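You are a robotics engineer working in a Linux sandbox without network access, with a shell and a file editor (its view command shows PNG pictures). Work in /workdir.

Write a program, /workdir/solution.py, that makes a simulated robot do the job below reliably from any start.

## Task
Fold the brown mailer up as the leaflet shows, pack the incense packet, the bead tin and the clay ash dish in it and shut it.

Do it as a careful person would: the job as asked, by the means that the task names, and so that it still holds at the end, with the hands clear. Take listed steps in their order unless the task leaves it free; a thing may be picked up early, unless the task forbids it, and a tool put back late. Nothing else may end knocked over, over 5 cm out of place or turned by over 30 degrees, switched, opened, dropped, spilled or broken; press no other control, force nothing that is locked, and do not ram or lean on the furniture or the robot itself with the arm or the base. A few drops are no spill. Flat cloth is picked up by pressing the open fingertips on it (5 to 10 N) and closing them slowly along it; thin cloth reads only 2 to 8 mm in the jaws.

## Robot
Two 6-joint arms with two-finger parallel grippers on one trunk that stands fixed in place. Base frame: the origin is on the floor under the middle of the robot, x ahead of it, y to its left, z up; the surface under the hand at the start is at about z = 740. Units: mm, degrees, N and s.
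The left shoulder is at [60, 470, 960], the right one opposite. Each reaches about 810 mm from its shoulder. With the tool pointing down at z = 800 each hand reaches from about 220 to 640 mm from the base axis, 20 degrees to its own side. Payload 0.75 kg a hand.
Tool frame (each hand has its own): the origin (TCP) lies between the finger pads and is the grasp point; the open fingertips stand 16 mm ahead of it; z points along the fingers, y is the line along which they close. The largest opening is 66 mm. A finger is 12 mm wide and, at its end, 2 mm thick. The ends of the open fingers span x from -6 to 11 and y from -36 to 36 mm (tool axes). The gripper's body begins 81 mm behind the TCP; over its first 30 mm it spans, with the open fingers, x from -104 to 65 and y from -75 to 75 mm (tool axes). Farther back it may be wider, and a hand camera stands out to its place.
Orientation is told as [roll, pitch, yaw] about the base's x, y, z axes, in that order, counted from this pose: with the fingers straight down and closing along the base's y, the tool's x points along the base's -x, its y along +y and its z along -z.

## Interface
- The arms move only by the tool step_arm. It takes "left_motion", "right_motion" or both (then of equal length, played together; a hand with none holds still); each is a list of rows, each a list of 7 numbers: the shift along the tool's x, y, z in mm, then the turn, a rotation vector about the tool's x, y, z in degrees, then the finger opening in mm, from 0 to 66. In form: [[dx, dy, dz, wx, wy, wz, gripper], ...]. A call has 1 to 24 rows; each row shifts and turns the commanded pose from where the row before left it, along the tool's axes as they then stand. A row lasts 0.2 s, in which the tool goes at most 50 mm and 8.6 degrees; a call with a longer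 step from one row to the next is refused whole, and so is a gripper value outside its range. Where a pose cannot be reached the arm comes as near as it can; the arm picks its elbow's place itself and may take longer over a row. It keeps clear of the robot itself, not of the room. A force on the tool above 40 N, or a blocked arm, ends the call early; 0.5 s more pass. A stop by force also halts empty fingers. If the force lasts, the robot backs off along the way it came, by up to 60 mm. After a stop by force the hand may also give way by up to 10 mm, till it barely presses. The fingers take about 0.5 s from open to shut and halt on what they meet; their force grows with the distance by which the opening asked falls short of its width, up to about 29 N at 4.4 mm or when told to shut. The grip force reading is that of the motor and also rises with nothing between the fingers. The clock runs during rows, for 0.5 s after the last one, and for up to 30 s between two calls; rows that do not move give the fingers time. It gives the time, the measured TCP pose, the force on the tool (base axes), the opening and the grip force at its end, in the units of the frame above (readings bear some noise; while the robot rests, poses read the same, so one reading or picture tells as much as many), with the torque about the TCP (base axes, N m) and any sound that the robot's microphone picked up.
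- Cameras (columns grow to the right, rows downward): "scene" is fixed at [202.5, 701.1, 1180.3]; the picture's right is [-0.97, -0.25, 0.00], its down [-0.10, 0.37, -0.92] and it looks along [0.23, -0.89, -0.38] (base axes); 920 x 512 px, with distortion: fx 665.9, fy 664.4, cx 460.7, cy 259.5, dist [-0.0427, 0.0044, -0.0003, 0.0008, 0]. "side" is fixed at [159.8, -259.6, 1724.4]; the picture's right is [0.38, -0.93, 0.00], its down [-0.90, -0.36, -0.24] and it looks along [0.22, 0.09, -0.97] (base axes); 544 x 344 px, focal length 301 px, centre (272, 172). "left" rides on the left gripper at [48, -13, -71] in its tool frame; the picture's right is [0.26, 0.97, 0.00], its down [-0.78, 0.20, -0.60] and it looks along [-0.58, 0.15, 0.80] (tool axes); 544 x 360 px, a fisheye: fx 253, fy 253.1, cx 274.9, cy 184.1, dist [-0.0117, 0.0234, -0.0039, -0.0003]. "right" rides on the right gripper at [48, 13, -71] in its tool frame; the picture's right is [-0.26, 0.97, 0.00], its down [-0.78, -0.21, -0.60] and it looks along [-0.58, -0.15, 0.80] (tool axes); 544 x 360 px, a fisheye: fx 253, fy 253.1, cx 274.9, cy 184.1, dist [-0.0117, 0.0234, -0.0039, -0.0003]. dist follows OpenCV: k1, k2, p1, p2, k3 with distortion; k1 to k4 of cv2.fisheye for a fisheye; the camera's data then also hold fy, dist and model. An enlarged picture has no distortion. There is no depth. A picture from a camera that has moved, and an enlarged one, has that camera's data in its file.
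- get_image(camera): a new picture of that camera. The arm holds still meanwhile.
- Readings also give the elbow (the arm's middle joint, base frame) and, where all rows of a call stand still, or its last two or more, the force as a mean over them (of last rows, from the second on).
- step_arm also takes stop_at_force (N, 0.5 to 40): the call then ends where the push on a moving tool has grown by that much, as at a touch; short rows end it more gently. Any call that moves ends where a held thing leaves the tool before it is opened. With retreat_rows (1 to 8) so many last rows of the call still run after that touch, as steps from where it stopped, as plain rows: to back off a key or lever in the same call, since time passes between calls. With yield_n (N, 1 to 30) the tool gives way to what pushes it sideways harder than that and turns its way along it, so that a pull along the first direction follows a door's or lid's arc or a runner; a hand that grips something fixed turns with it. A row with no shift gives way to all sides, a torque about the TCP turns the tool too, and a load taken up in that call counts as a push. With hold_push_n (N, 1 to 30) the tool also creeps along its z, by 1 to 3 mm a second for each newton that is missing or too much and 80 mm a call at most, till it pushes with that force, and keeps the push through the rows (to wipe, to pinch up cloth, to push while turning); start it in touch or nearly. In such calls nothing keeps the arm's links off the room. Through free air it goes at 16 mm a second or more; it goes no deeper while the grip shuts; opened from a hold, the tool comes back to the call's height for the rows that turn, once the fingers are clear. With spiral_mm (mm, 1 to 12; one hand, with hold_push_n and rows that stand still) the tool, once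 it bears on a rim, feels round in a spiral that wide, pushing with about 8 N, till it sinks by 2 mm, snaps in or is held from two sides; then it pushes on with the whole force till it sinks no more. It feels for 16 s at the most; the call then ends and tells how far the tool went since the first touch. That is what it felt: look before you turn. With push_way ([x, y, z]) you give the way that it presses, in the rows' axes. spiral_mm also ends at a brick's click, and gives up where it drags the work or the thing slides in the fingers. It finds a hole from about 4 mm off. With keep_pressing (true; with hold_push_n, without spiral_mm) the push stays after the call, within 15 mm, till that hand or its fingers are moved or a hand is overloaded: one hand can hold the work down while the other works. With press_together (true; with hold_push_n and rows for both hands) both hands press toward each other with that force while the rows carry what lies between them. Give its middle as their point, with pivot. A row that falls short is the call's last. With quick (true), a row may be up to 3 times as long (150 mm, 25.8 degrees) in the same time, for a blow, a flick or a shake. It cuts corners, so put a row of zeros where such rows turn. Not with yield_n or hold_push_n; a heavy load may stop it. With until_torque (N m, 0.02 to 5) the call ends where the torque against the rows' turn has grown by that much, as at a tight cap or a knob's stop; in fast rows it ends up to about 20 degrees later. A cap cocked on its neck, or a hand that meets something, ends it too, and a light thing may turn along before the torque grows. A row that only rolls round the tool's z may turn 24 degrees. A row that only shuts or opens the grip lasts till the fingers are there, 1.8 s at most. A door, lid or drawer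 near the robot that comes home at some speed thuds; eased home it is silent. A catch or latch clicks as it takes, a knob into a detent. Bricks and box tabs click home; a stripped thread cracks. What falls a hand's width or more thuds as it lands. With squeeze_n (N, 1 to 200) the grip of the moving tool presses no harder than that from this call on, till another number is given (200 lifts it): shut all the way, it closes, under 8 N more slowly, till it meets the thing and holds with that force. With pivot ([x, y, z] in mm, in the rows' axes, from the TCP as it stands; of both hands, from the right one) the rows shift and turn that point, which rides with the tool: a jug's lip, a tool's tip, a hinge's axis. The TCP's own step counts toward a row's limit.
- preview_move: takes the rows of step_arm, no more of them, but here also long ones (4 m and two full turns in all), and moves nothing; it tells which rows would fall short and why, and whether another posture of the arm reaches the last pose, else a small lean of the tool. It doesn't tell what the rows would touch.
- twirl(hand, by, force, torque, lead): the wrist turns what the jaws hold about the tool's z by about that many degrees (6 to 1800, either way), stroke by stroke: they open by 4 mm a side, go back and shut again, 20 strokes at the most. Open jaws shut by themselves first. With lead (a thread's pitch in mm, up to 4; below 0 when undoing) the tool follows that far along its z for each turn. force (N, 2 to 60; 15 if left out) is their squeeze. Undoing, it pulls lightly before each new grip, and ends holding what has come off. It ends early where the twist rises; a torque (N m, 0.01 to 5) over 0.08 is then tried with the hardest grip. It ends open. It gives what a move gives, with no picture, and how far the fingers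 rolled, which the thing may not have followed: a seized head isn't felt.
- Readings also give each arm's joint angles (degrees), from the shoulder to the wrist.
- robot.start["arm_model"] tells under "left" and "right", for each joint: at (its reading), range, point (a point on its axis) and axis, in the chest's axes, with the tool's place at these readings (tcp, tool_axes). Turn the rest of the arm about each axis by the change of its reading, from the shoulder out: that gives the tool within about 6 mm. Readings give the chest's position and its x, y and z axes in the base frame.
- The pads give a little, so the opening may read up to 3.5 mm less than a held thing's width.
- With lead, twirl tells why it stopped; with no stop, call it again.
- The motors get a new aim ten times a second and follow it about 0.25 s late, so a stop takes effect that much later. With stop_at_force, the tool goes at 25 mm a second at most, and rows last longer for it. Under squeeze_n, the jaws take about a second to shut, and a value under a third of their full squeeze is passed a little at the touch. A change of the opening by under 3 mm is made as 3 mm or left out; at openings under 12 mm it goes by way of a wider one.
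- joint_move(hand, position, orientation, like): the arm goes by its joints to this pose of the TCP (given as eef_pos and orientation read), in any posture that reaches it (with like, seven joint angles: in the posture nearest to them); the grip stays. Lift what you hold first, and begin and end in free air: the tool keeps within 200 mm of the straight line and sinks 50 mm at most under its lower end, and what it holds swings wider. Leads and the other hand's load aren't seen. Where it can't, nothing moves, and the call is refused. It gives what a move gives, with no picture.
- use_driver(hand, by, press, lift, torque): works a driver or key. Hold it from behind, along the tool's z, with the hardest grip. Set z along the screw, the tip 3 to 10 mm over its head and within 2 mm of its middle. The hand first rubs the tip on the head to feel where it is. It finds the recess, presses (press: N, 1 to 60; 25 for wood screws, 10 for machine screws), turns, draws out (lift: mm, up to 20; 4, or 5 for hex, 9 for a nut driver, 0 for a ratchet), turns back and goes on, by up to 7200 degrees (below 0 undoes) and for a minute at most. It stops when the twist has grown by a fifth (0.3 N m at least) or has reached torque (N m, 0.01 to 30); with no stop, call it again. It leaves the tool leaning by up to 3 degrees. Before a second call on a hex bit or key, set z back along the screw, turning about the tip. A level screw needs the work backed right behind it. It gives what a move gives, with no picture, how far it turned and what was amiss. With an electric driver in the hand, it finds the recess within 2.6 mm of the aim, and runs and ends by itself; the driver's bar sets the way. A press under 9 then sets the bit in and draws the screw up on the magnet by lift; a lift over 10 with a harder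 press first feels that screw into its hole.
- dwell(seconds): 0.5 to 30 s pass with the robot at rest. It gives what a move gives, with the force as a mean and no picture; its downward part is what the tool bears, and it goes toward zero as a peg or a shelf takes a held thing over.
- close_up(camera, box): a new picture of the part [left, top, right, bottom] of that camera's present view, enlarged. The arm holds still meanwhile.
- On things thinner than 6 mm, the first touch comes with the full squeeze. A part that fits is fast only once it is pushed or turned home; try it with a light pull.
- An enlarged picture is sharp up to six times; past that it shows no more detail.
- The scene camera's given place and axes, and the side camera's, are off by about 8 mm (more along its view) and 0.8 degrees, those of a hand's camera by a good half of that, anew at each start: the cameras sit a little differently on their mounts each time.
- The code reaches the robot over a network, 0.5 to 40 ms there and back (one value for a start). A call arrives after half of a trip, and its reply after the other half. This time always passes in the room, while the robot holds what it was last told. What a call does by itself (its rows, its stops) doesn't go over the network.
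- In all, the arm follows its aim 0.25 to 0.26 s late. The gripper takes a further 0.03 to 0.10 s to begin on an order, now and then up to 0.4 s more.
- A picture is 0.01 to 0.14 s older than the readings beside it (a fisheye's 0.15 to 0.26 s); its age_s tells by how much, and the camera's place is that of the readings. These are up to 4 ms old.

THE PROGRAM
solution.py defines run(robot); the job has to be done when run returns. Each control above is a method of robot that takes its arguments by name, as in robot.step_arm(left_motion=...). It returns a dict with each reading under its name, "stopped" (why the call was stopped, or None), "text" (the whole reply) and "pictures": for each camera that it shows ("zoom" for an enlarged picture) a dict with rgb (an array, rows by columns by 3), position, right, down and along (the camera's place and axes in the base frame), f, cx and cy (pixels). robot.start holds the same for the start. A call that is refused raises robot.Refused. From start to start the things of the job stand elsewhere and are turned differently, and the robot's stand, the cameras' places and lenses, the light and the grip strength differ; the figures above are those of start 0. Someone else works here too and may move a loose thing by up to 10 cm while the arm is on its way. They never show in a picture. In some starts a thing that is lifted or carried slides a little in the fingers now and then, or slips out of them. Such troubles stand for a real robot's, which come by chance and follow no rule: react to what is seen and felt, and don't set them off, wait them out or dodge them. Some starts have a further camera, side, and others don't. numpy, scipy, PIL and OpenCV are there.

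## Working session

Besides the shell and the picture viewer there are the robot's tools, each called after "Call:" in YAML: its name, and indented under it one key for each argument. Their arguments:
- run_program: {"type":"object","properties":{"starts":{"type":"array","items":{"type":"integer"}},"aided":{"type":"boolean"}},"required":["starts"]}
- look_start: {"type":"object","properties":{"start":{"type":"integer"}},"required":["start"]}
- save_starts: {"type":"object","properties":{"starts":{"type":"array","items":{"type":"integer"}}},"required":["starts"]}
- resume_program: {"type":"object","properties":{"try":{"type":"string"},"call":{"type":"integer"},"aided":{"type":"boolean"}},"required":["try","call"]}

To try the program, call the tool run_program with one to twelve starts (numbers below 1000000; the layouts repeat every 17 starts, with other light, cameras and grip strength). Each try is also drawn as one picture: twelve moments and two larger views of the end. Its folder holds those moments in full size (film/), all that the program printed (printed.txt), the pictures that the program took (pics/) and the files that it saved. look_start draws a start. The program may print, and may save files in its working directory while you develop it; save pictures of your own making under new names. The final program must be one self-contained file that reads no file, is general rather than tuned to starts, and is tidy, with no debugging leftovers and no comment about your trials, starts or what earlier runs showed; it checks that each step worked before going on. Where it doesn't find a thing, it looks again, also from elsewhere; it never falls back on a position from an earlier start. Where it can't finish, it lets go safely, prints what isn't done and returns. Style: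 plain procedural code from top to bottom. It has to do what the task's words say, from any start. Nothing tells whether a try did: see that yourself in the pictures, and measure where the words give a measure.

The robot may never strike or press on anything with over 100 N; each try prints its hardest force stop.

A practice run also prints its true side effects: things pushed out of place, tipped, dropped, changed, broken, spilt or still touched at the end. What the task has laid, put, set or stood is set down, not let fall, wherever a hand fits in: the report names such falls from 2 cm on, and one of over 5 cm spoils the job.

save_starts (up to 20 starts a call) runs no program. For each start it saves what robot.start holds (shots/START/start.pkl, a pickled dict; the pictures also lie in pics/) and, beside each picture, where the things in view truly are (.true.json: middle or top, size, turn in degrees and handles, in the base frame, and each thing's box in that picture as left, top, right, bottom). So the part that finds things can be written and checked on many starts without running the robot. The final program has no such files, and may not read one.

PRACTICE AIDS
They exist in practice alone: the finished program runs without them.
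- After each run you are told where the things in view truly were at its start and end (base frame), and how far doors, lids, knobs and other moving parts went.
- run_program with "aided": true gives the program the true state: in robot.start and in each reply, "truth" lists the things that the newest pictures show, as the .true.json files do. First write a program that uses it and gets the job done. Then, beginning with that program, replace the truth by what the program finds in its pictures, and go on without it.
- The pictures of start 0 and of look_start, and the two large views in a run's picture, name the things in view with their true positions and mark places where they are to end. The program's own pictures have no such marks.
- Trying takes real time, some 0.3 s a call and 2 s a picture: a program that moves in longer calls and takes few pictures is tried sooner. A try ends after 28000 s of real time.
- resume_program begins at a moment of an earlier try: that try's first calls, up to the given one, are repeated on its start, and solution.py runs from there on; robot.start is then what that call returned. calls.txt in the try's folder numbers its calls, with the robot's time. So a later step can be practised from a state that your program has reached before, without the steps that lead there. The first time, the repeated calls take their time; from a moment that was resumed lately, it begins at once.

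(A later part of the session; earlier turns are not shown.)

```bash
cd /workdir && cat solution.py && cat t7.py && cat t8.py && cat t4.py && cat mont.py
```

```text
import sys; sys.path.insert(0,'/workdir')
from lib import *
def run(robot):
    x=X(robot);rng=np.random.default_rng(1);D=[]
    park={'left':[250,380,1000],'right':[250,-380,1050]}
    def goto(h,p,R):
        rows=[]
        for w in joint_path(h,x.C[h],np.array(p,float),R): rows+=rows_to(*x.C[h],*w,66,n=1);x.C[h]=w
        rows+=[[0,0,0,0,0,0,66]]*3
        for i in range(0,len(rows),24): x.r=robot.step_arm(**{h+'_motion':rows[i:i+24]})
    for h in park: goto(h,park[h],rpy2R([0,0,0]))
    for c in('scene','side'): D.append((c,None,zoom(robot,c,x.c+x.M@[0,70,0],230 if c=='side' else 150)['pictures']['zoom']))
    for h in park:
        n=0;s=-SG[h]
        while n<18:
            t=rng.uniform(0,45);d=rng.uniform(-70,80);yaw=rng.uniform(-120,60)*s
            z=np.array([sin(t)*sin(d),-s*sin(t)*cos(d),-cos(t)])
            R=ori(z,Rz(yaw)@[0,1,0]);p=x.c+x.M@[rng.uniform(-130,50)*s,rng.uniform(-30,120),rng.uniform(80,150)]
            q=ik(h,p,R)
            if not ok(q) or (p-200*z)[0]<230 or q[4]<22: continue
            n+=1
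            for k in range(2):
                if k:
                    dq=rng.choice([-1,1],6)*[2,1.5,1.5,4,4,4]
                    goto(h,*chain(h,q+dq)[:2])
                goto(h,p,R);r=x.r
                D.append((h,{k:v for k,v in r.items() if k.startswith(h)}|{'cmd':(p,R),'q':q,'dq':dq if k else None},robot.get_image(camera=h)['pictures'][h]))
                if np.abs(j6(r,h)-q).max()>4: print(h,q,j6(r,h)-q,r['stopped'] or '')
        goto(h,park[h],rpy2R([0,0,0]))
    pickle.dump((x.c,x.M,D),open('cal.pkl','wb'))
from vis import *
from mont import mont
exec(open('t6.py').read().split('for (s,h),L')[0])
ims=[];keep={}
for (s,h),L in out.items():
    L=[l for l in L if l['frac']>.5]
    def f(x):
        return np.r_[np.concatenate([err(h,l,x[:6]+np.array([0,x[6],x[7],0,0,0])*l['tau'],x[8:14])/[1,1,1,.3,.3,.3] for l in L]),x[8:14]/[4,4,4,.5,.5,.5],x[:6]/10,x[6:8]/.2]
    x=least_squares(f,np.zeros(14),loss='soft_l1').x;m=x[8:]
    E=np.array([err(h,l,x[:6]+np.array([0,x[6],x[7],0,0,0])*l['tau'],m) for l in L])
    print(s,h,x,E.std(0),L[0]['mp'])
    c,M,D=pickle.load(open(f'runs/009_start{s}/cal.pkl','rb'))
    pics=[d[2] for d in D if d[0]==h];im=np.median([p['rgb'] for p in pics],0).astype(np.uint8)
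    Rm=Ro.from_rotvec(m[3:],degrees=True).as_matrix()@L[0]['mR']
    cam={**pics[0],'position':L[0]['mp']+m[:3],'right':Rm[:,0],'down':Rm[:,1],'along':Rm[:,2],'rgb':im}
    keep[s,h]=cam
    o=cv2.resize(im[70:250,130:420,::-1].copy(),None,fx=2.2,fy=2.2,interpolation=cv2.INTER_CUBIC)
    for q in proj(cam,[[a,b,16] for a in(-5,5) for b in(-33,33)]): cv2.circle(o,(int((q[0]-130+.5)*2.2),int((q[1]-70+.5)*2.2)),2,(0,0,255),-1)
    ims.append(o)
pickle.dump(keep,open('fingcams.pkl','wb'))
mont('a.png',3,396,.7,ims)
from lib import *
np.set_printoptions(precision=2)
out=pickle.load(open('calfit.pkl','rb'))
for (s,h),L in out.items():
    L=[l for l in L if l['dq'] is not None and l['q'][2]>45]
    E=np.array([l['qc']-l['q'] for l in L]);S=-np.sign([l['dq'] for l in L]);T=np.array([l['tau'] for l in L])
    o=[]
    for j in range(6):
        A=np.c_[np.ones(len(L)),S[:,j]];x=np.linalg.lstsq(A,E[:,j],rcond=None)[0];o.append([*x,(E[:,j]-A@x).std()])
    o=np.array(o);print(s,h,'bias',o[:,0],'play',o[:,1],'res',o[:,2])
for key in((13,'left'),(8,'right')):
  L=[l for l in out[key] if l['dq'] is not None]
  for j in (1,2):
    print(sorted((int(-np.sign(l['dq'][j])),round(float(l['tau'][j]),1),round(float((l['qc']-l['q'])[j]),2)) for l in L))
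from vis import *
from mont import mont
from scipy.optimize import least_squares
res={}
np.set_printoptions(precision=2)
MASS=[(1,.8,[30,0,200]),(2,.4,[0,0,110]),(3,.25,[0,0,250]),(4,.12,[0,0,45]),(5,.6,[-8,0,100])]
def grav(h,q):
    p,R,ax,pt=chain(h,q);tau=np.zeros(6);w=pt[3];e=pt[2];s=pt[1]
    for j,m,x in((1,.8,s+(e-s)*.68),(2,.4,e+(w-e)*.4),(3,.25,e+(w-e)*.85),(5,.75,w+R@[-6,0,95])):
        for i in range(j+1): tau[i]+=ax[i]@np.cross((x-pt[i])/1000,[0,0,-9.81*m])
    return tau
out={}
for s in (13,4,8):
    c,M,D=pickle.load(open(f'runs/009_start{s}/cal.pkl','rb'))
    for hh in('left','right'):
        L=[]
        for i,(h,r,pic) in enumerate(D):
            if h!=hh: continue
            o=fit_cam(pic,c,M);cam=moved(pic,o[0]);p,R=meas(r,h);q=ik(h,p,R)
            L.append(dict(q=q,qc=r['q'],dq=r['dq'],cam=cam['position'],Rc=np.c_[cam['right'],cam['down'],cam['along']],H=o[1],n=o[2],frac=o[4],tau=grav(h,q),mp=R.T@(pic['position']-p),mR=R.T@np.c_[pic['right'],pic['down'],pic['along']],v=o[0]))
        out[s,hh]=L;print(s,hh,np.round([l['frac'] for l in L],1))
pickle.dump(out,open('calfit.pkl','wb'))
#!/usr/bin/env python3
"""mont.py out cols height gamma files... : tile pictures"""
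import sys,cv2,numpy as np,os
def mont(out,cols,H,gam,ims,names=None):
    T=[]
    for k,im in enumerate(ims):
        if isinstance(im,str):
            n=os.path.basename(im)[:-4]; im=cv2.imread(im)
        else: n=names[k] if names else ''
        im=np.clip((im/255.)**gam*255,0,255).astype(np.uint8)
        im=cv2.resize(im,(int(im.shape[1]*H/im.shape[0]),H),interpolation=cv2.INTER_AREA if H<im.shape[0] else cv2.INTER_CUBIC)
        cv2.putText(im,n,(4,14),0,.5,(0,255,255),1); T.append(im)
    rows=[np.hstack(T[i:i+cols]) for i in range(0,len(T),cols)]
    W=max(r.shape[1] for r in rows)
    cv2.imwrite(out,np.vstack([np.pad(r,((0,0),(0,W-r.shape[1]),(0,0))) for r in rows]))
if __name__=='__main__': mont(sys.argv[1],int(sys.argv[2]),int(sys.argv[3]),float(sys.argv[4]),sys.argv[5:])
```

View /workdir/start0/pics/000_scene.png

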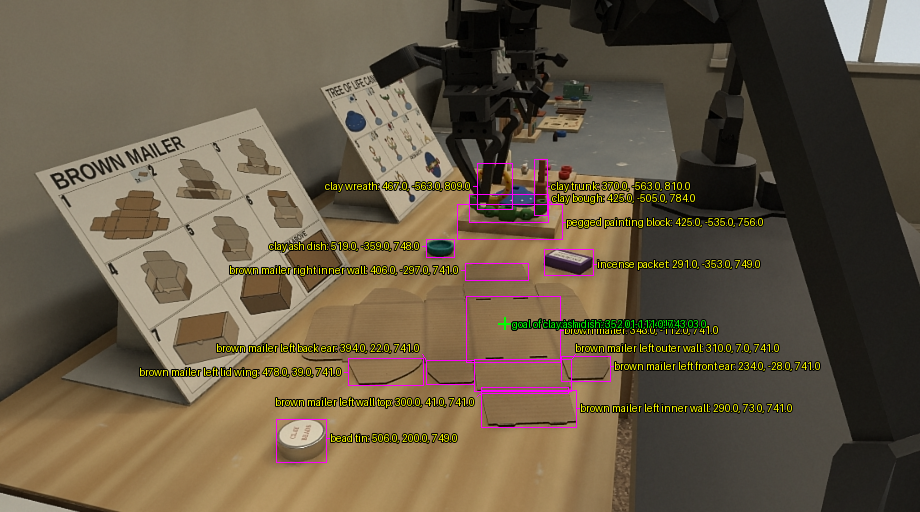

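```bash
cd /workdir && ls pics runs runs/002* runs/003* | head -80; cat t6.py; cat geo.py | head -30
```

```text
pics:

runs:
002_start0
003_start0
004_start0
005_start3
006_start3
007_start3
008_start13
008_start4
009_start13
009_start4
009_start8

runs/002_start0:
calls.txt
film
film.png
pics
printed.txt
solution.py
z_blank.png
z_leaf.png
z_leaf1.png
z_leaf2.png
z_leaf3.png
z_leaf4.png
z_side.png

runs/003_start0:
calls.txt
film
film.png
g0.png
g1.png
g2.png
g3.png
g4.png
h1.png
h2.png
h3.png
pics
printed.txt
solution.py
from lib import *
from scipy.optimize import least_squares
np.set_printoptions(precision=2)
out=pickle.load(open('calfit.pkl','rb'))
def err(h,l,dq,m):
    p,R=chain(h,l['q']+dq)[:2]
    cp=p+R@(l['mp']+m[:3]);cR=R@Ro.from_rotvec(m[3:],degrees=True).as_matrix()@l['mR']
    return np.r_[cp-l['cam'],Ro.from_matrix(cR@l['Rc'].T).as_rotvec(degrees=True)]
for (s,h),L in out.items():
    L=[l for l in L if l['frac']>.55]
    def f(x):
        return np.r_[np.concatenate([err(h,l,x[:6]+x[6:12]*l['tau'],x[12:18])/[1,1,1,.3,.3,.3] for l in L]),x[12:18]/[4,4,4,.5,.5,.5],x[:12]/10]
    x=least_squares(f,np.zeros(18),loss='soft_l1').x
    E=np.array([err(h,l,x[:6]+x[6:12]*l['tau'],x[12:18]) for l in L])
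    print(s,h,len(L),'off',x[:6],'comp',x[6:12],'mount',x[12:],'rms',E.std(0))
    for l in L: l['dj']=least_squares(lambda d:err(h,l,d,x[12:])/[1,1,1,.3,.3,.3],np.zeros(6)).x
    if s==13 and h=='left':
        for l in L[:16]: print(l['dj'],l['tau'],l['qc']-l['q'])
import json,numpy as np,collections
D=collections.defaultdict(list)
for s in range(17):
    T={}
    for c in ['scene','right','left','side']:
        for t in json.load(open(f'shots/{s}/pics/000_{c}.true.json'))['things']: T[t['name']]=t
    m=T['brown mailer']; a=np.radians(m['yaw']); c=np.array(m['centre'])
    R=np.array([[np.cos(a),-np.sin(a),0],[np.sin(a),np.cos(a),0],[0,0,1]])
    for n,t in T.items():
        if 'pivot' in t:
            D[n].append(np.r_[(t['centre']-c)@R,(t['pivot']-c)@R,np.array(t['axis'])@R,((t['handles'][0]-c)@R if 'handles' in t else [0,0,0]),t['shut_open']])
np.set_printoptions(precision=1,suppress=True,linewidth=200)
for n in sorted(D): print(n.ljust(34),len(D[n]),np.mean(D[n],0))
```

View /workdir/runs/002_start0/z_leaf.png

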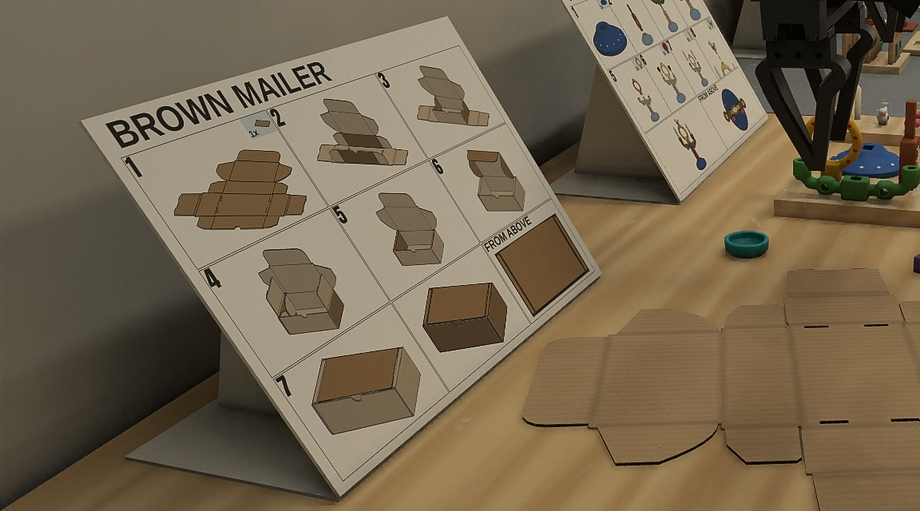

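```bash
cd /workdir && python3 geo.py; cat shots/3/pics/000_side.true.json | head -c 2500; cat runs/009_start4/calls.txt | head
```

```text
brown mailer back wall             12 [-0.1 85.6  0.   0.1 54.   0.   1.   0.   0.   0.   0.   0.  90.   0. ]
brown mailer front wall            12 [ -0.1 -85.3   0.    0.  -53.9   0.   -1.   -0.    0.    0.    0.    0.   90.    0. ]
brown mailer left back ear         13 [-114.    84.     0.   -90.2   86.3    0.    -0.     1.     0.  -132.    80.2    0.    90.     0. ]
brown mailer left front ear        17 [-113.6  -84.3    0.   -89.7  -86.3    0.    -0.     1.     0.  -131.8  -80.3    0.    90.     0. ]
brown mailer left inner wall       15 [-194.1   -0.1    0.  -163.1   -0.2    0.    -0.     1.     0.  -217.4   -0.2    0.    90.     0. ]
brown mailer left lid wing         6 [-105.6  169.3    0.   -82.4  167.5    0.    -0.     1.     0.  -128.6  179.5    0.    90.     0. ]
brown mailer left outer wall       17 [-124.9   -0.1    0.   -93.3   -0.2    0.    -0.     1.     0.     0.     0.     0.    90.     0. ]
brown mailer left wall top         17 [-159.8   -0.2    0.  -156.3   -0.1    0.    -0.     1.     0.     0.     0.     0.    90.     0. ]
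brown mailer lid                   2 [ -1.  169.3   0.   -0.1 117.    0.    1.    0.    0.    0.    0.    0.   90.    0. ]
brown mailer right back ear        7 [113.6  84.4   0.   89.6  86.5   0.    0.   -1.    0.  131.7  80.6   0.   90.    0. ]
brown mailer right front ear       10 [113.8 -84.    0.   89.9 -86.    0.    0.   -1.    0.  131.8 -79.9   0.   90.    0. ]
brown mailer right inner wall      13 [194.1   0.5   0.  163.2   0.4   0.    0.   -1.    0.  217.3   0.5   0.   90.    0. ]
brown mailer right lid wing        4 [104.6 169.9   0.   81.4 168.1   0.    0.   -1.    0.  127.5 180.8   0.   90.    0. ]
brown mailer right outer wall      9 [124.9   0.1   0.   93.3   0.1   0.    0.   -1.    0.    0.    0.    0.   90.    0. ]
brown mailer right wall top        10 [159.8   0.2   0.  156.1   0.3   0.    0.   -1.    0.    0.    0.    0.   90.    0. ]
{"time_s": 0.0, "things": [{"name": "brown mailer", "centre": [313.0, -116.0, 741.0], "size": [186.0, 108.0, 3.0], "yaw": -90.0, "tilt": 0, "foot_top_z": [740.0, 743.0], "box": [226, 192, 302, 243]}, {"name": "incense packet", "centre": [515.0, -301.0, 749.0], "size": [70.0, 44.0, 18.0], "yaw": 11.0, "tilt": 0, "foot_top_z": [740.0, 758.0], "box": [307, 124, 331, 152]}, {"name": "brown mailer inside", "top": [317.0, -116.0, 743.0], "size": [142.0, 81.0], "yaw": -90.0}, {"name": "bead tin", "centre": [448.0, 181.0, 749.0], "size": [50.0, 50.0, 18.0], "yaw": 47.0, "tilt": 0, "foot_top_z": [740.0, 758.0]}, {"name": "clay ash dish", "centre": [577.0, -416.0, 748.0], "size": [50.0, 48.0, 17.0], "yaw": 150.0, "tilt": 0, "foot_top_z": [740.0, 757.0], "box": [345, 104, 363, 121]}, {"name": "brown mailer left wall top", "centre": [313.0, 44.0, 741.0], "moves": "turns", "axis": [1.0, 0.0, 0.0], "pivot": [313.0, 41.0, 741.0], "now": 0.0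, "shut_open": [90.0, 0.0], "box": [200, 207, 205, 246]}, {"name": "brown mailer left outer wall", "centre": [313.0, 9.0, 741.0], "moves": "turns", "axis": [1.0, 0.0, 0.0], "pivot": [313.0, -22.0, 741.0], "now": -0.0, "shut_open": [90.0, 0.0], "box": [202, 202, 230, 247]}, {"name": "brown mailer left inner wall", "centre": [313.0, 78.0, 741.0], "handles": [[313.0, 102.0, 741.0]], "moves": "turns", "axis": [1.0, 0.0, 0.0], "pivot": [313.0, 47.0, 741.0], "now": 0.0, "shut_open": [90.0, 0.0], "box": [176, 207, 203, 248]}, {"name": "brown mailer left back ear", "centre": [397.0, -2.0, 741.0], "handles": [[394.0, 16.0, 741.0]], "moves": "turns", "axis": [1.0, 0.0, 0.0], "pivot": [400.0, -26.0, 741.0], "now": 0.0, "shut_open": [90.0, 0.0], "box": [207, 181, 227, 204]}, {"name": "clay trunk", "centre": [420.0, -563.0, 810.0], "size": [30.0, 20.0, 124.0], "yaw": -90.0, "tilt": 0, "foot_top_z": [748.0, 871.0], "box": [415, 133, 438, 157]}, {"name": "clay bough", "centre": [475.0, -505.0, 784.0], "size": [154.0, 22.0, 44.0], "yaw": 0.0, "tilt": 0, "foot_top_z": [762.0, 806.0], "box": [389, 107, 410, 160]}, {"name": "clay wreath", "centre": [517.0, -563.0, 809.0], "size": [76.0, 22.0, 95.0], "yaw": 0.0, "tilt": 0, "foot_top_z": [762.0, 857.0], "box": [406, 113, 425, 126]}, {"name": "brown mailer left front ear", "centre": [229.0, -2.0, 741.0], "handles": [[233.0, 16.0, 741.0]], "moves": "turns", "axis": [1.0, 0.0, 0.0], "pivot": [227.0, -26.0, 741.0], "now": -0.0, "shut_open": [90.0, 0.0], "box": [212, 244, 234, 267]}, {"name": "brown mailer left1 2.8 s step_arm
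2 4.9 s step_arm
3 5.0 s close_up
4 5.0 s close_up
5 8.0 s step_arm
6 8.0 s get_image
7 9.3 s step_arm
8 10.7 s step_arm
9 10.7 s get_image
10 12.9 s step_arm
```

```bash
cd /workdir && python3 t8.py && python3 t7.py && cat runs/007_start3/printed.txt | head -50
```

```text
13 left bias [-0.04 -0.22 -0.23 -0.07  0.12  0.16] play [0.13 0.58 0.29 0.08 0.13 0.29] res [0.16 0.21 0.4  0.2  0.3  0.29]
13 right bias [ 0.09 -0.65  0.08  0.35 -0.22 -0.09] play [ 0.13  0.42  0.38 -0.02  0.13  0.29] res [0.15 0.35 0.73 0.15 0.44 0.25]
4 left bias [-0.07 -0.41  0.17 -0.01 -0.19 -0.06] play [0.09 0.73 0.47 0.17 0.16 0.4 ] res [0.11 0.18 0.23 0.28 0.22 0.29]
4 right bias [ 0.01 -0.43  0.17  0.26 -0.14 -0.18] play [0.12 0.66 0.48 0.05 0.13 0.3 ] res [0.11 0.18 0.18 0.25 0.22 0.19]
8 left bias [ 0.06 -0.35  0.21 -0.1  -0.42 -0.04] play [0.05 0.69 0.34 0.26 0.18 0.46] res [0.17 0.31 0.57 0.27 0.4  0.31]
8 right bias [-0.   -0.77  0.44  0.47 -0.41 -0.31] play [0.15 0.71 0.4  0.2  0.13 0.24] res [0.12 0.3  0.36 0.22 0.25 0.33]
[(-1, 5.8, -0.57), (-1, 6.0, -0.69), (-1, 6.2, -0.58), (-1, 6.5, -0.87), (-1, 6.6, -0.74), (-1, 6.7, -0.8), (-1, 6.9, -0.95), (-1, 7.1, -1.06), (-1, 7.5, -1.13), (-1, 7.6, -0.77), (-1, 7.9, -0.63), (1, 6.8, 0.71), (1, 7.0, 0.43), (1, 7.1, 0.44), (1, 7.1, 0.58), (1, 7.2, 0.0), (1, 8.5, 0.03), (1, 8.9, -1.4)]
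[(-1, 2.5, -0.33), (-1, 2.6, -0.1), (-1, 2.8, -0.35), (-1, 2.9, -0.63), (-1, 3.0, -1.04), (-1, 3.0, -1.02), (-1, 3.0, -0.95), (-1, 3.0, -0.24), (-1, 3.0, 0.2), (-1, 3.1, -0.73), (-1, 3.3, 3.13), (1, 3.0, 0.38), (1, 3.0, 0.56), (1, 3.1, -0.28), (1, 3.1, 0.39), (1, 3.2, 0.21), (1, 3.3, -0.56), (1, 3.3, -0.34)]
[(-1, 5.4, -0.94), (-1, 5.8, -1.08), (-1, 6.4, -1.23), (-1, 6.5, -1.05), (-1, 7.1, -1.57), (-1, 7.5, -1.95), (-1, 7.5, -1.26), (-1, 7.7, -1.84), (-1, 7.7, -1.77), (-1, 8.3, -1.75), (-1, 8.4, -1.79), (1, 6.5, 0.22), (1, 6.9, 0.13), (1, 7.3, -0.1), (1, 7.4, -0.21), (1, 7.5, 0.02), (1, 7.9, -0.02), (1, 8.2, -0.46)]
[(-1, 2.5, -0.44), (-1, 3.0, -0.1), (-1, 3.1, 0.04), (-1, 3.1, 0.07), (-1, 3.1, 0.21), (-1, 3.2, -0.01), (-1, 3.2, 0.22), (-1, 3.3, 0.36), (1, 2.4, 0.78), (1, 2.8, 0.6), (1, 2.9, 0.78), (1, 2.9, 0.99), (1, 3.0, 0.58), (1, 3.1, 0.23), (1, 3.1, 0.56), (1, 3.1, 0.68), (1, 3.1, 1.28), (1, 3.2, 1.86)]
13 left [ 0.32 -0.    0.16 -1.26 -0.05 -3.5  -0.02 -0.02 -0.1   1.07 -2.79  0.17 -0.37 -0.  ] [0.61 0.99 0.56 0.27 0.2  0.13] [ 47.75 -13.13 -70.8 ]
13 right [ 1.51 -0.    0.36 -3.06 -0.68  1.14  0.01 -0.18 -4.56 -1.53  6.1  -0.04  0.04  0.01] [0.65 0.79 0.58 0.18 0.14 0.09] [ 47.26  12.28 -71.23]
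4 left [ 1.58  0.55 -0.27 -3.31 -0.48  1.82 -0.05 -0.11  5.94  2.94 -8.58  0.34 -0.6  -0.05] [0.52 0.64 0.64 0.13 0.15 0.11] [ 48.17 -12.36 -71.13]
4 right [-0.34  0.8  -0.43 -0.06  1.52  0.29 -0.02 -0.19 -2.52  0.24 -0.15 -0.38 -0.46 -0.01] [0.44 0.57 0.55 0.16 0.14 0.13] [ 47.56  13.43 -70.37]
8 left [-0.24 -1.16  1.36  1.19 -0.82  1.89  0.05 -0.12 -2.1   2.47 -1.7  -0.46  0.08 -0.01] [0.58 1.2  0.79 0.22 0.16 0.11] [ 48.53 -12.57 -70.5 ]
8 right [-1.47 -1.54  1.26  4.2  -1.31 -0.59  0.05  0.1   3.5  -1.52  0.59  0.43 -0.3   0.02] [0.9  0.68 0.44 0.15 0.15 0.1 ] [ 47.76  13.36 -70.48]
r cmd [300.  -0. 300.] at [302.2   2.9 301.5] F [-0.4  1.7  0.8] rot 0.5 66.0  
l cmd [-207.7    8.    26.9] at [-202.1    8.3   35.3] F [ 0.6 -0.1  0.6] rot 0.9 66.0  
l cmd [-207.7    8.     9.4] at [-203.     8.8    9.5] F [-0.6 -0.7  1.8] rot 0.9 65.8 stopped in row 11 (left hand): the force on the tool changed by as much as was asked; the commanded pose now lies on the row's line, as far along as the tool got 
{'stopped': None, 'text': 'every row is in reach', 'every row is in reach': '', 'truth': [{'name': 'brown mailer', 'centre': [313.0, -116.0, 741.0], 'size': [186.0, 108.0, 3.0], 'yaw': -90.0, 'tilt': 0, 'foot_top_z': [740.0, 743.0]}, {'name': 'incense packet', 'centre': [515.0, -301.0, 749.0], 'size': [70.0, 44.0, 18.0], 'yaw': 11.0, 'tilt': 0, 'foot_top_z': [740.0, 758.0]}, {'name': 'brown mailer inside', 'top': [317.0, -116.0, 743.0], 'size': [142.0, 81.0], 'yaw': -90.0}, {'name': 'bead tin', 'centre': [448.0, 181.0, 749.0], 'size': [50.0, 50.0, 18.0], 'yaw': 47.0, 'tilt': 0, 'foot_top_z': [740.0, 758.0]}, {'name': 'clay ash dish', 'centre': [577.0, -416.0, 748.0], 'size': [50.0, 48.0, 17.0], 'yaw': 150.0, 'tilt': 0, 'foot_top_z': [740.0, 757.0]}, {'name': 'brown mailer left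 inner wall', 'centre': [313.0, 78.0, 741.0], 'handles': [[313.0, 102.0, 741.0]], 'moves': 'turns', 'axis': [1.0, 0.0, 0.0], 'pivot': [313.0, 47.0, 741.0], 'now': 0.0, 'shut_open': [90.0, 0.0]}, {'name': 'brown mailer left wall top', 'centre': [313.0, 44.0, 741.0], 'moves': 'turns', 'axis': [1.0, 0.0, 0.0], 'pivot': [313.0, 41.0, 741.0], 'now': 0.0, 'shut_open': [90.0, 0.0]}, {'name': 'brown mailer left outer wall', 'centre': [313.0, 9.0, 741.0], 'moves': 'turns', 'axis': [1.0, 0.0, 0.0], 'pivot': [313.0, -22.0, 741.0], 'now': -0.0, 'shut_open': [90.0, 0.0]}, {'name': 'brown mailer left back ear', 'centre': [397.0, -2.0, 741.0], 'handles': [[394.0, 16.0, 741.0]], 'moves': 'turns', 'axis': [1.0, 0.0, 0.0], 'pivot': [400.0, -26.0, 741.0], 'now': 0.0, 'shut_open': [90.0, 0.0]}, {'name': 'brown mailer left front ear', 'centre': [229.0, -2.0, 741.0], 'handles': [[233.0, 16.0, 741.0]], 'moves': 'turns', 'axis': [1.0, 0.0, 0.0], 'pivot': [227.0, -26.0, 741.0], 'now': -0.0, 'shut_open': [90.0, 0.0]}, {'name': 'brown mailer left lid wing', 'centre': [483.0, -11.0, 741.0], 'handles': [[493.0, 12.0, 741.0]], 'moves': 'turns', 'axis': [1.0, 0.0, 0.0], 'pivot': [481.0, -34.0, 741.0], 'now': 0.0, 'shut_open': [90.0, 0.0]}, {'name': 'brown mailer back wall', 'centre': [399.0, -116.0, 741.0], 'moves': 'turns', 'axis': [0.0, -1.0, 0.0], 'pivot': [367.0, -116.0, 741.0], 'now': -0.0, 'shut_open': [90.0, 0.0]}, {'name': 'brown mailer front wall', 'centre': [228.0, -116.0, 741.0], 'moves': 'turns', 'axis': [0.0, 1.0, 0.0], 'pivot': [259.0, -116.0, 741.0], 'now': -0.0, 'shut_open': [90.0, 0.0]}, {'name': 'brown mailer lid', 'centre': [483.0, -116.0, 741.0], 'moves': 'turns', 'axis': [0.0, -1.0, 0.0], 'pivot': [430.0, -116.0, 741.0], 'now': -0.0, 'shut_open': [90.0, 0.0]}, {'name': 'clay trunk',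 'centre': [420.0, -563.0, 810.0], 'size': [30.0, 20.0, 124.0], 'yaw': -90.0, 'tilt': 0, 'foot_top_z': [748.0, 871.0]}, {'name': 'brown mailer tuck flap', 'centre': [563.0, -116.0, 741.0], 'handles': [[583.0, -116.0, 741.0]], 'moves': 'turns', 'axis': [0.0, -1.0, 0.0], 'pivot': [535.0, -116.0, 741.0], 'now': -0.0, 'shut_open': [90.0, 0.0]}], 'pictures': {}}
A [-235.3    8.8    2.6]
l cmd [-187.7    8.     7.5] at [-186.1    9.6    9.8] F [-3.3 -1.4  0.7] rot 0.7 66.0  
v01 {} [([314.0, -122.0, 741.0], -90.0, 0)]
l cmd [-187.     8.    -1.4] at [-183.2   10.4    4.6] F [-4.7 -1.6  5.6] rot 1.5 66.0  
v02 {'left inner wall': 0.9, 'left wall top': 0.8} [([315.0, -124.0, 742.0], -90.0, 0)]
l cmd [-187.     8.    -1.4] at [-182.4   11.2    4.8] F [-3.9 -1.5  5.3] rot 1.5 64.0  
l cmd [-186.3    8.     6.3] at [-181.1   10.2   10.9] F [-1.9 -1.1  2.1] rot 1.2 56.5  
v03 {} [([315.0, -126.0, 741.0], -90.0, 0)]
l cmd [-184.2    8.    12.6] at [-181.     9.7   14.7] F [-3.9 -1.3  0.2] rot 0.8 32.8  
v04 {} [([315.0, -125.0, 742.0], -90.0, 0)]
l cmd [-180.2    8.    19.3] at [-177.4   10.3   20.9] F [-6.1 -2.6  1.1] rot 2.3 11.9  
v05 {} [([315.0, -125.0, 742.0], -90.0, 0)]
l cmd [-182.7    8.    15.6] at [-180.6    6.7    6.4] F [ 4.8  3.5 -2.4] rot 1.6 0.0  
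l cmd [-182.7    8.    15.6] at [-181.2   11.6   20.4] F [-0.8  0.3  9.6] rot 2.0 64.2  
l cmd [-195.1    8.   110.6] at [-196.1    6.5  100.8] F [ 4.2  2.  -0.7] rot 1.6 66.0  
v06 {} [([322.0, -148.0, 742.0], -89.0, 0)]
v07 {} [([322.0, -148.0, 742.0], -89.0, 0)]
```

```bash
cd /workdir && python3 - <<'E'
import pickle,json,numpy as np
for s in range(17):
    T={}
    for c in ['scene','right','left','side']:
        for t in json.load(open(f'shots/{s}/pics/000_{c}.true.json'))['things']: T[t['name']]=t
    r=pickle.load(open(f'shots/{s}/start.pkl','rb'))
    f=lambda n:(T[n]['centre'][:2],T[n]['yaw']) if n in T else None
    print(s,f('brown mailer'),'tin',f('bead tin'),'pk',f('incense packet'),'dish',f('clay ash dish'),'cam',np.round(r['pictures']['scene']['position']))
print(r['text'][:1500]);print(r.keys());print({k:v for k,v in r['pictures']['left'].items() if k!='rgb'})
E
```

```text
0 ([348.0, -112.0], -73.0) tin ([506.0, 200.0], -76.0) pk ([291.0, -353.0], -23.0) dish ([519.0, -359.0], -7.0) cam [ 202.  701. 1180.]
1 ([376.0, -113.0], -66.0) tin ([515.0, 221.0], 30.0) pk ([413.0, -413.0], -134.0) dish ([558.0, -275.0], -139.0) cam [ 279.  695. 1164.]
2 ([361.0, 95.0], -79.0) tin ([434.0, 375.0], 172.0) pk ([426.0, -223.0], -178.0) dish ([540.0, -129.0], 169.0) cam [ 147. -703. 1107.]
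3 ([313.0, -116.0], -90.0) tin ([448.0, 181.0], 47.0) pk ([515.0, -301.0], 11.0) dish ([577.0, -416.0], 150.0) cam [  98. -870. 1248.]
4 ([373.0, -67.0], -77.0) tin ([567.0, 291.0], 32.0) pk ([321.0, -357.0], 145.0) dish ([567.0, -237.0], -143.0) cam [ 159.  827. 1042.]
5 ([373.0, -81.0], -129.0) tin ([345.0, 230.0], 26.0) pk ([365.0, -324.0], 22.0) dish ([496.0, -353.0], -57.0) cam [  71. -822. 1072.]
6 ([374.0, -122.0], -125.0) tin ([441.0, 177.0], 5.0) pk ([333.0, -414.0], 148.0) dish ([485.0, -408.0], 120.0) cam [ -233. -1507.  1528.]
7 ([368.0, -8.0], -124.0) tin ([280.0, 260.0], -135.0) pk ([346.0, -419.0], 144.0) dish ([388.0, -319.0], 62.0) cam [ 223. -931. 1117.]
8 ([361.0, -25.0], -110.0) tin ([547.0, 171.0], -144.0) pk ([405.0, -299.0], -31.0) dish ([541.0, -300.0], -173.0) cam [ 265. -835. 1198.]
9 ([321.0, -183.0], -74.0) tin ([422.0, 132.0], 165.0) pk ([480.0, -411.0], -39.0) dish ([571.0, -312.0], -9.0) cam [ 144.  597. 1229.]
10 ([380.0, -95.0], -115.0) tin ([572.0, 183.0], -153.0) pk ([451.0, -367.0], 167.0) dish ([429.0, -290.0], -7.0) cam [ 106. -892. 1080.]
11 ([357.0, -81.0], -72.0) tin ([443.0, 259.0], 75.0) pk ([496.0, -391.0], -144.0) dish ([268.0, -304.0], 34.0) cam [  76.  725. 1196.]
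12 ([357.0, -145.0], -97.0) tin ([405.0, 168.0], 162.0) pk ([308.0, -463.0], -121.0) dish ([497.0, -410.0], 48.0) cam [  232. -1008.  1106.]
13 ([334.0, 12.0], -72.0) tin ([446.0, 296.0], -21.0) pk ([500.0, -375.0], -170.0) dish ([586.0, -210.0], 59.0) cam [ 153. -846. 1148.]
14 ([366.0, 60.0], -110.0) tin ([435.0, 346.0], -60.0) pk ([389.0, -274.0], 97.0) dish ([466.0, -223.0], -9.0) cam [ 206.  826. 1143.]
15 ([342.0, -92.0], -92.0) tin ([267.0, 169.0], -30.0) pk ([436.0, -360.0], 11.0) dish ([425.0, -445.0], 13.0) cam [ 192.  651. 1146.]
16 ([379.0, -41.0], -128.0) tin ([403.0, 263.0], -176.0) pk ([375.0, -304.0], 80.0) dish ([266.0, -305.0], 52.0) cam [  121. -1200.  1205.]
time: 0.0
left_eef_pos: [347.7, 59.5, 989.8]
left_orientation: [1.1, 0.8, -0.2]
left_wrist_force: [-0.2, 0.3, -0.3]
left_wrist_torque: [0.03, 0.0, 0.02]
left_opening: 66.1
left_grip_force: 0.1
left_joint angles: [55.0, 31.2, 0.0, 58.2, 0.1, 92.1, 54.7]
left_elbow: [178.0, 301.0, 1186.0]
right_eef_pos: [351.7, -224.8, 1005.3]
right_orientation: [-0.7, 0.9, 0.3]
right_wrist_force: [0.3, 0.0, 0.3]
right_wrist_torque: [0.01, -0.01, 0.01]
right_opening: 66.1
right_grip_force: 0.0
right_joint angles: [40.0, 5.6, 0.0, 93.5, 0.1, 82.0, 39.7]
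right_elbow: [127.9, -413.0, 1253.0]
chest position: [0.2, 0.1, 960.1]
chest axes: [[1.0, 0.0004, 0.0], [-0.0004, 1.0, 0.0], [0.0, 0.0, 1.0]]
dict_keys(['stopped', 'text', 'time', 'left_eef_pos', 'left_orientation', 'left_wrist_force', 'left_wrist_torque', 'left_opening', 'left_grip_force', 'left_joint angles', 'left_elbow', 'right_eef_pos', 'right_orientation', 'right_wrist_force', 'right_wrist_torque', 'right_opening', 'right_grip_force', 'right_joint angles', 'right_elbow', 'chest position', 'chest axes', 'pictures', 'arm_model'])
{'position': array([ 299.9,   45.7, 1060.9]), 'right': array([-0.2518,  0.9675,  0.023 ]), 'down': array([0.7846, 0.1902, 0.5901]), 'along': array([ 0.5665,  0.1666, -0.8071]), 'f': 253.0, 'cx': 274.9, 'cy': 184.1, 'fy': 253.1, 'dist': array([-0.0117,  0.0234, -0.0039, -0.0003]), 'model': 'fisheye', 'age_s': 0.182}
```

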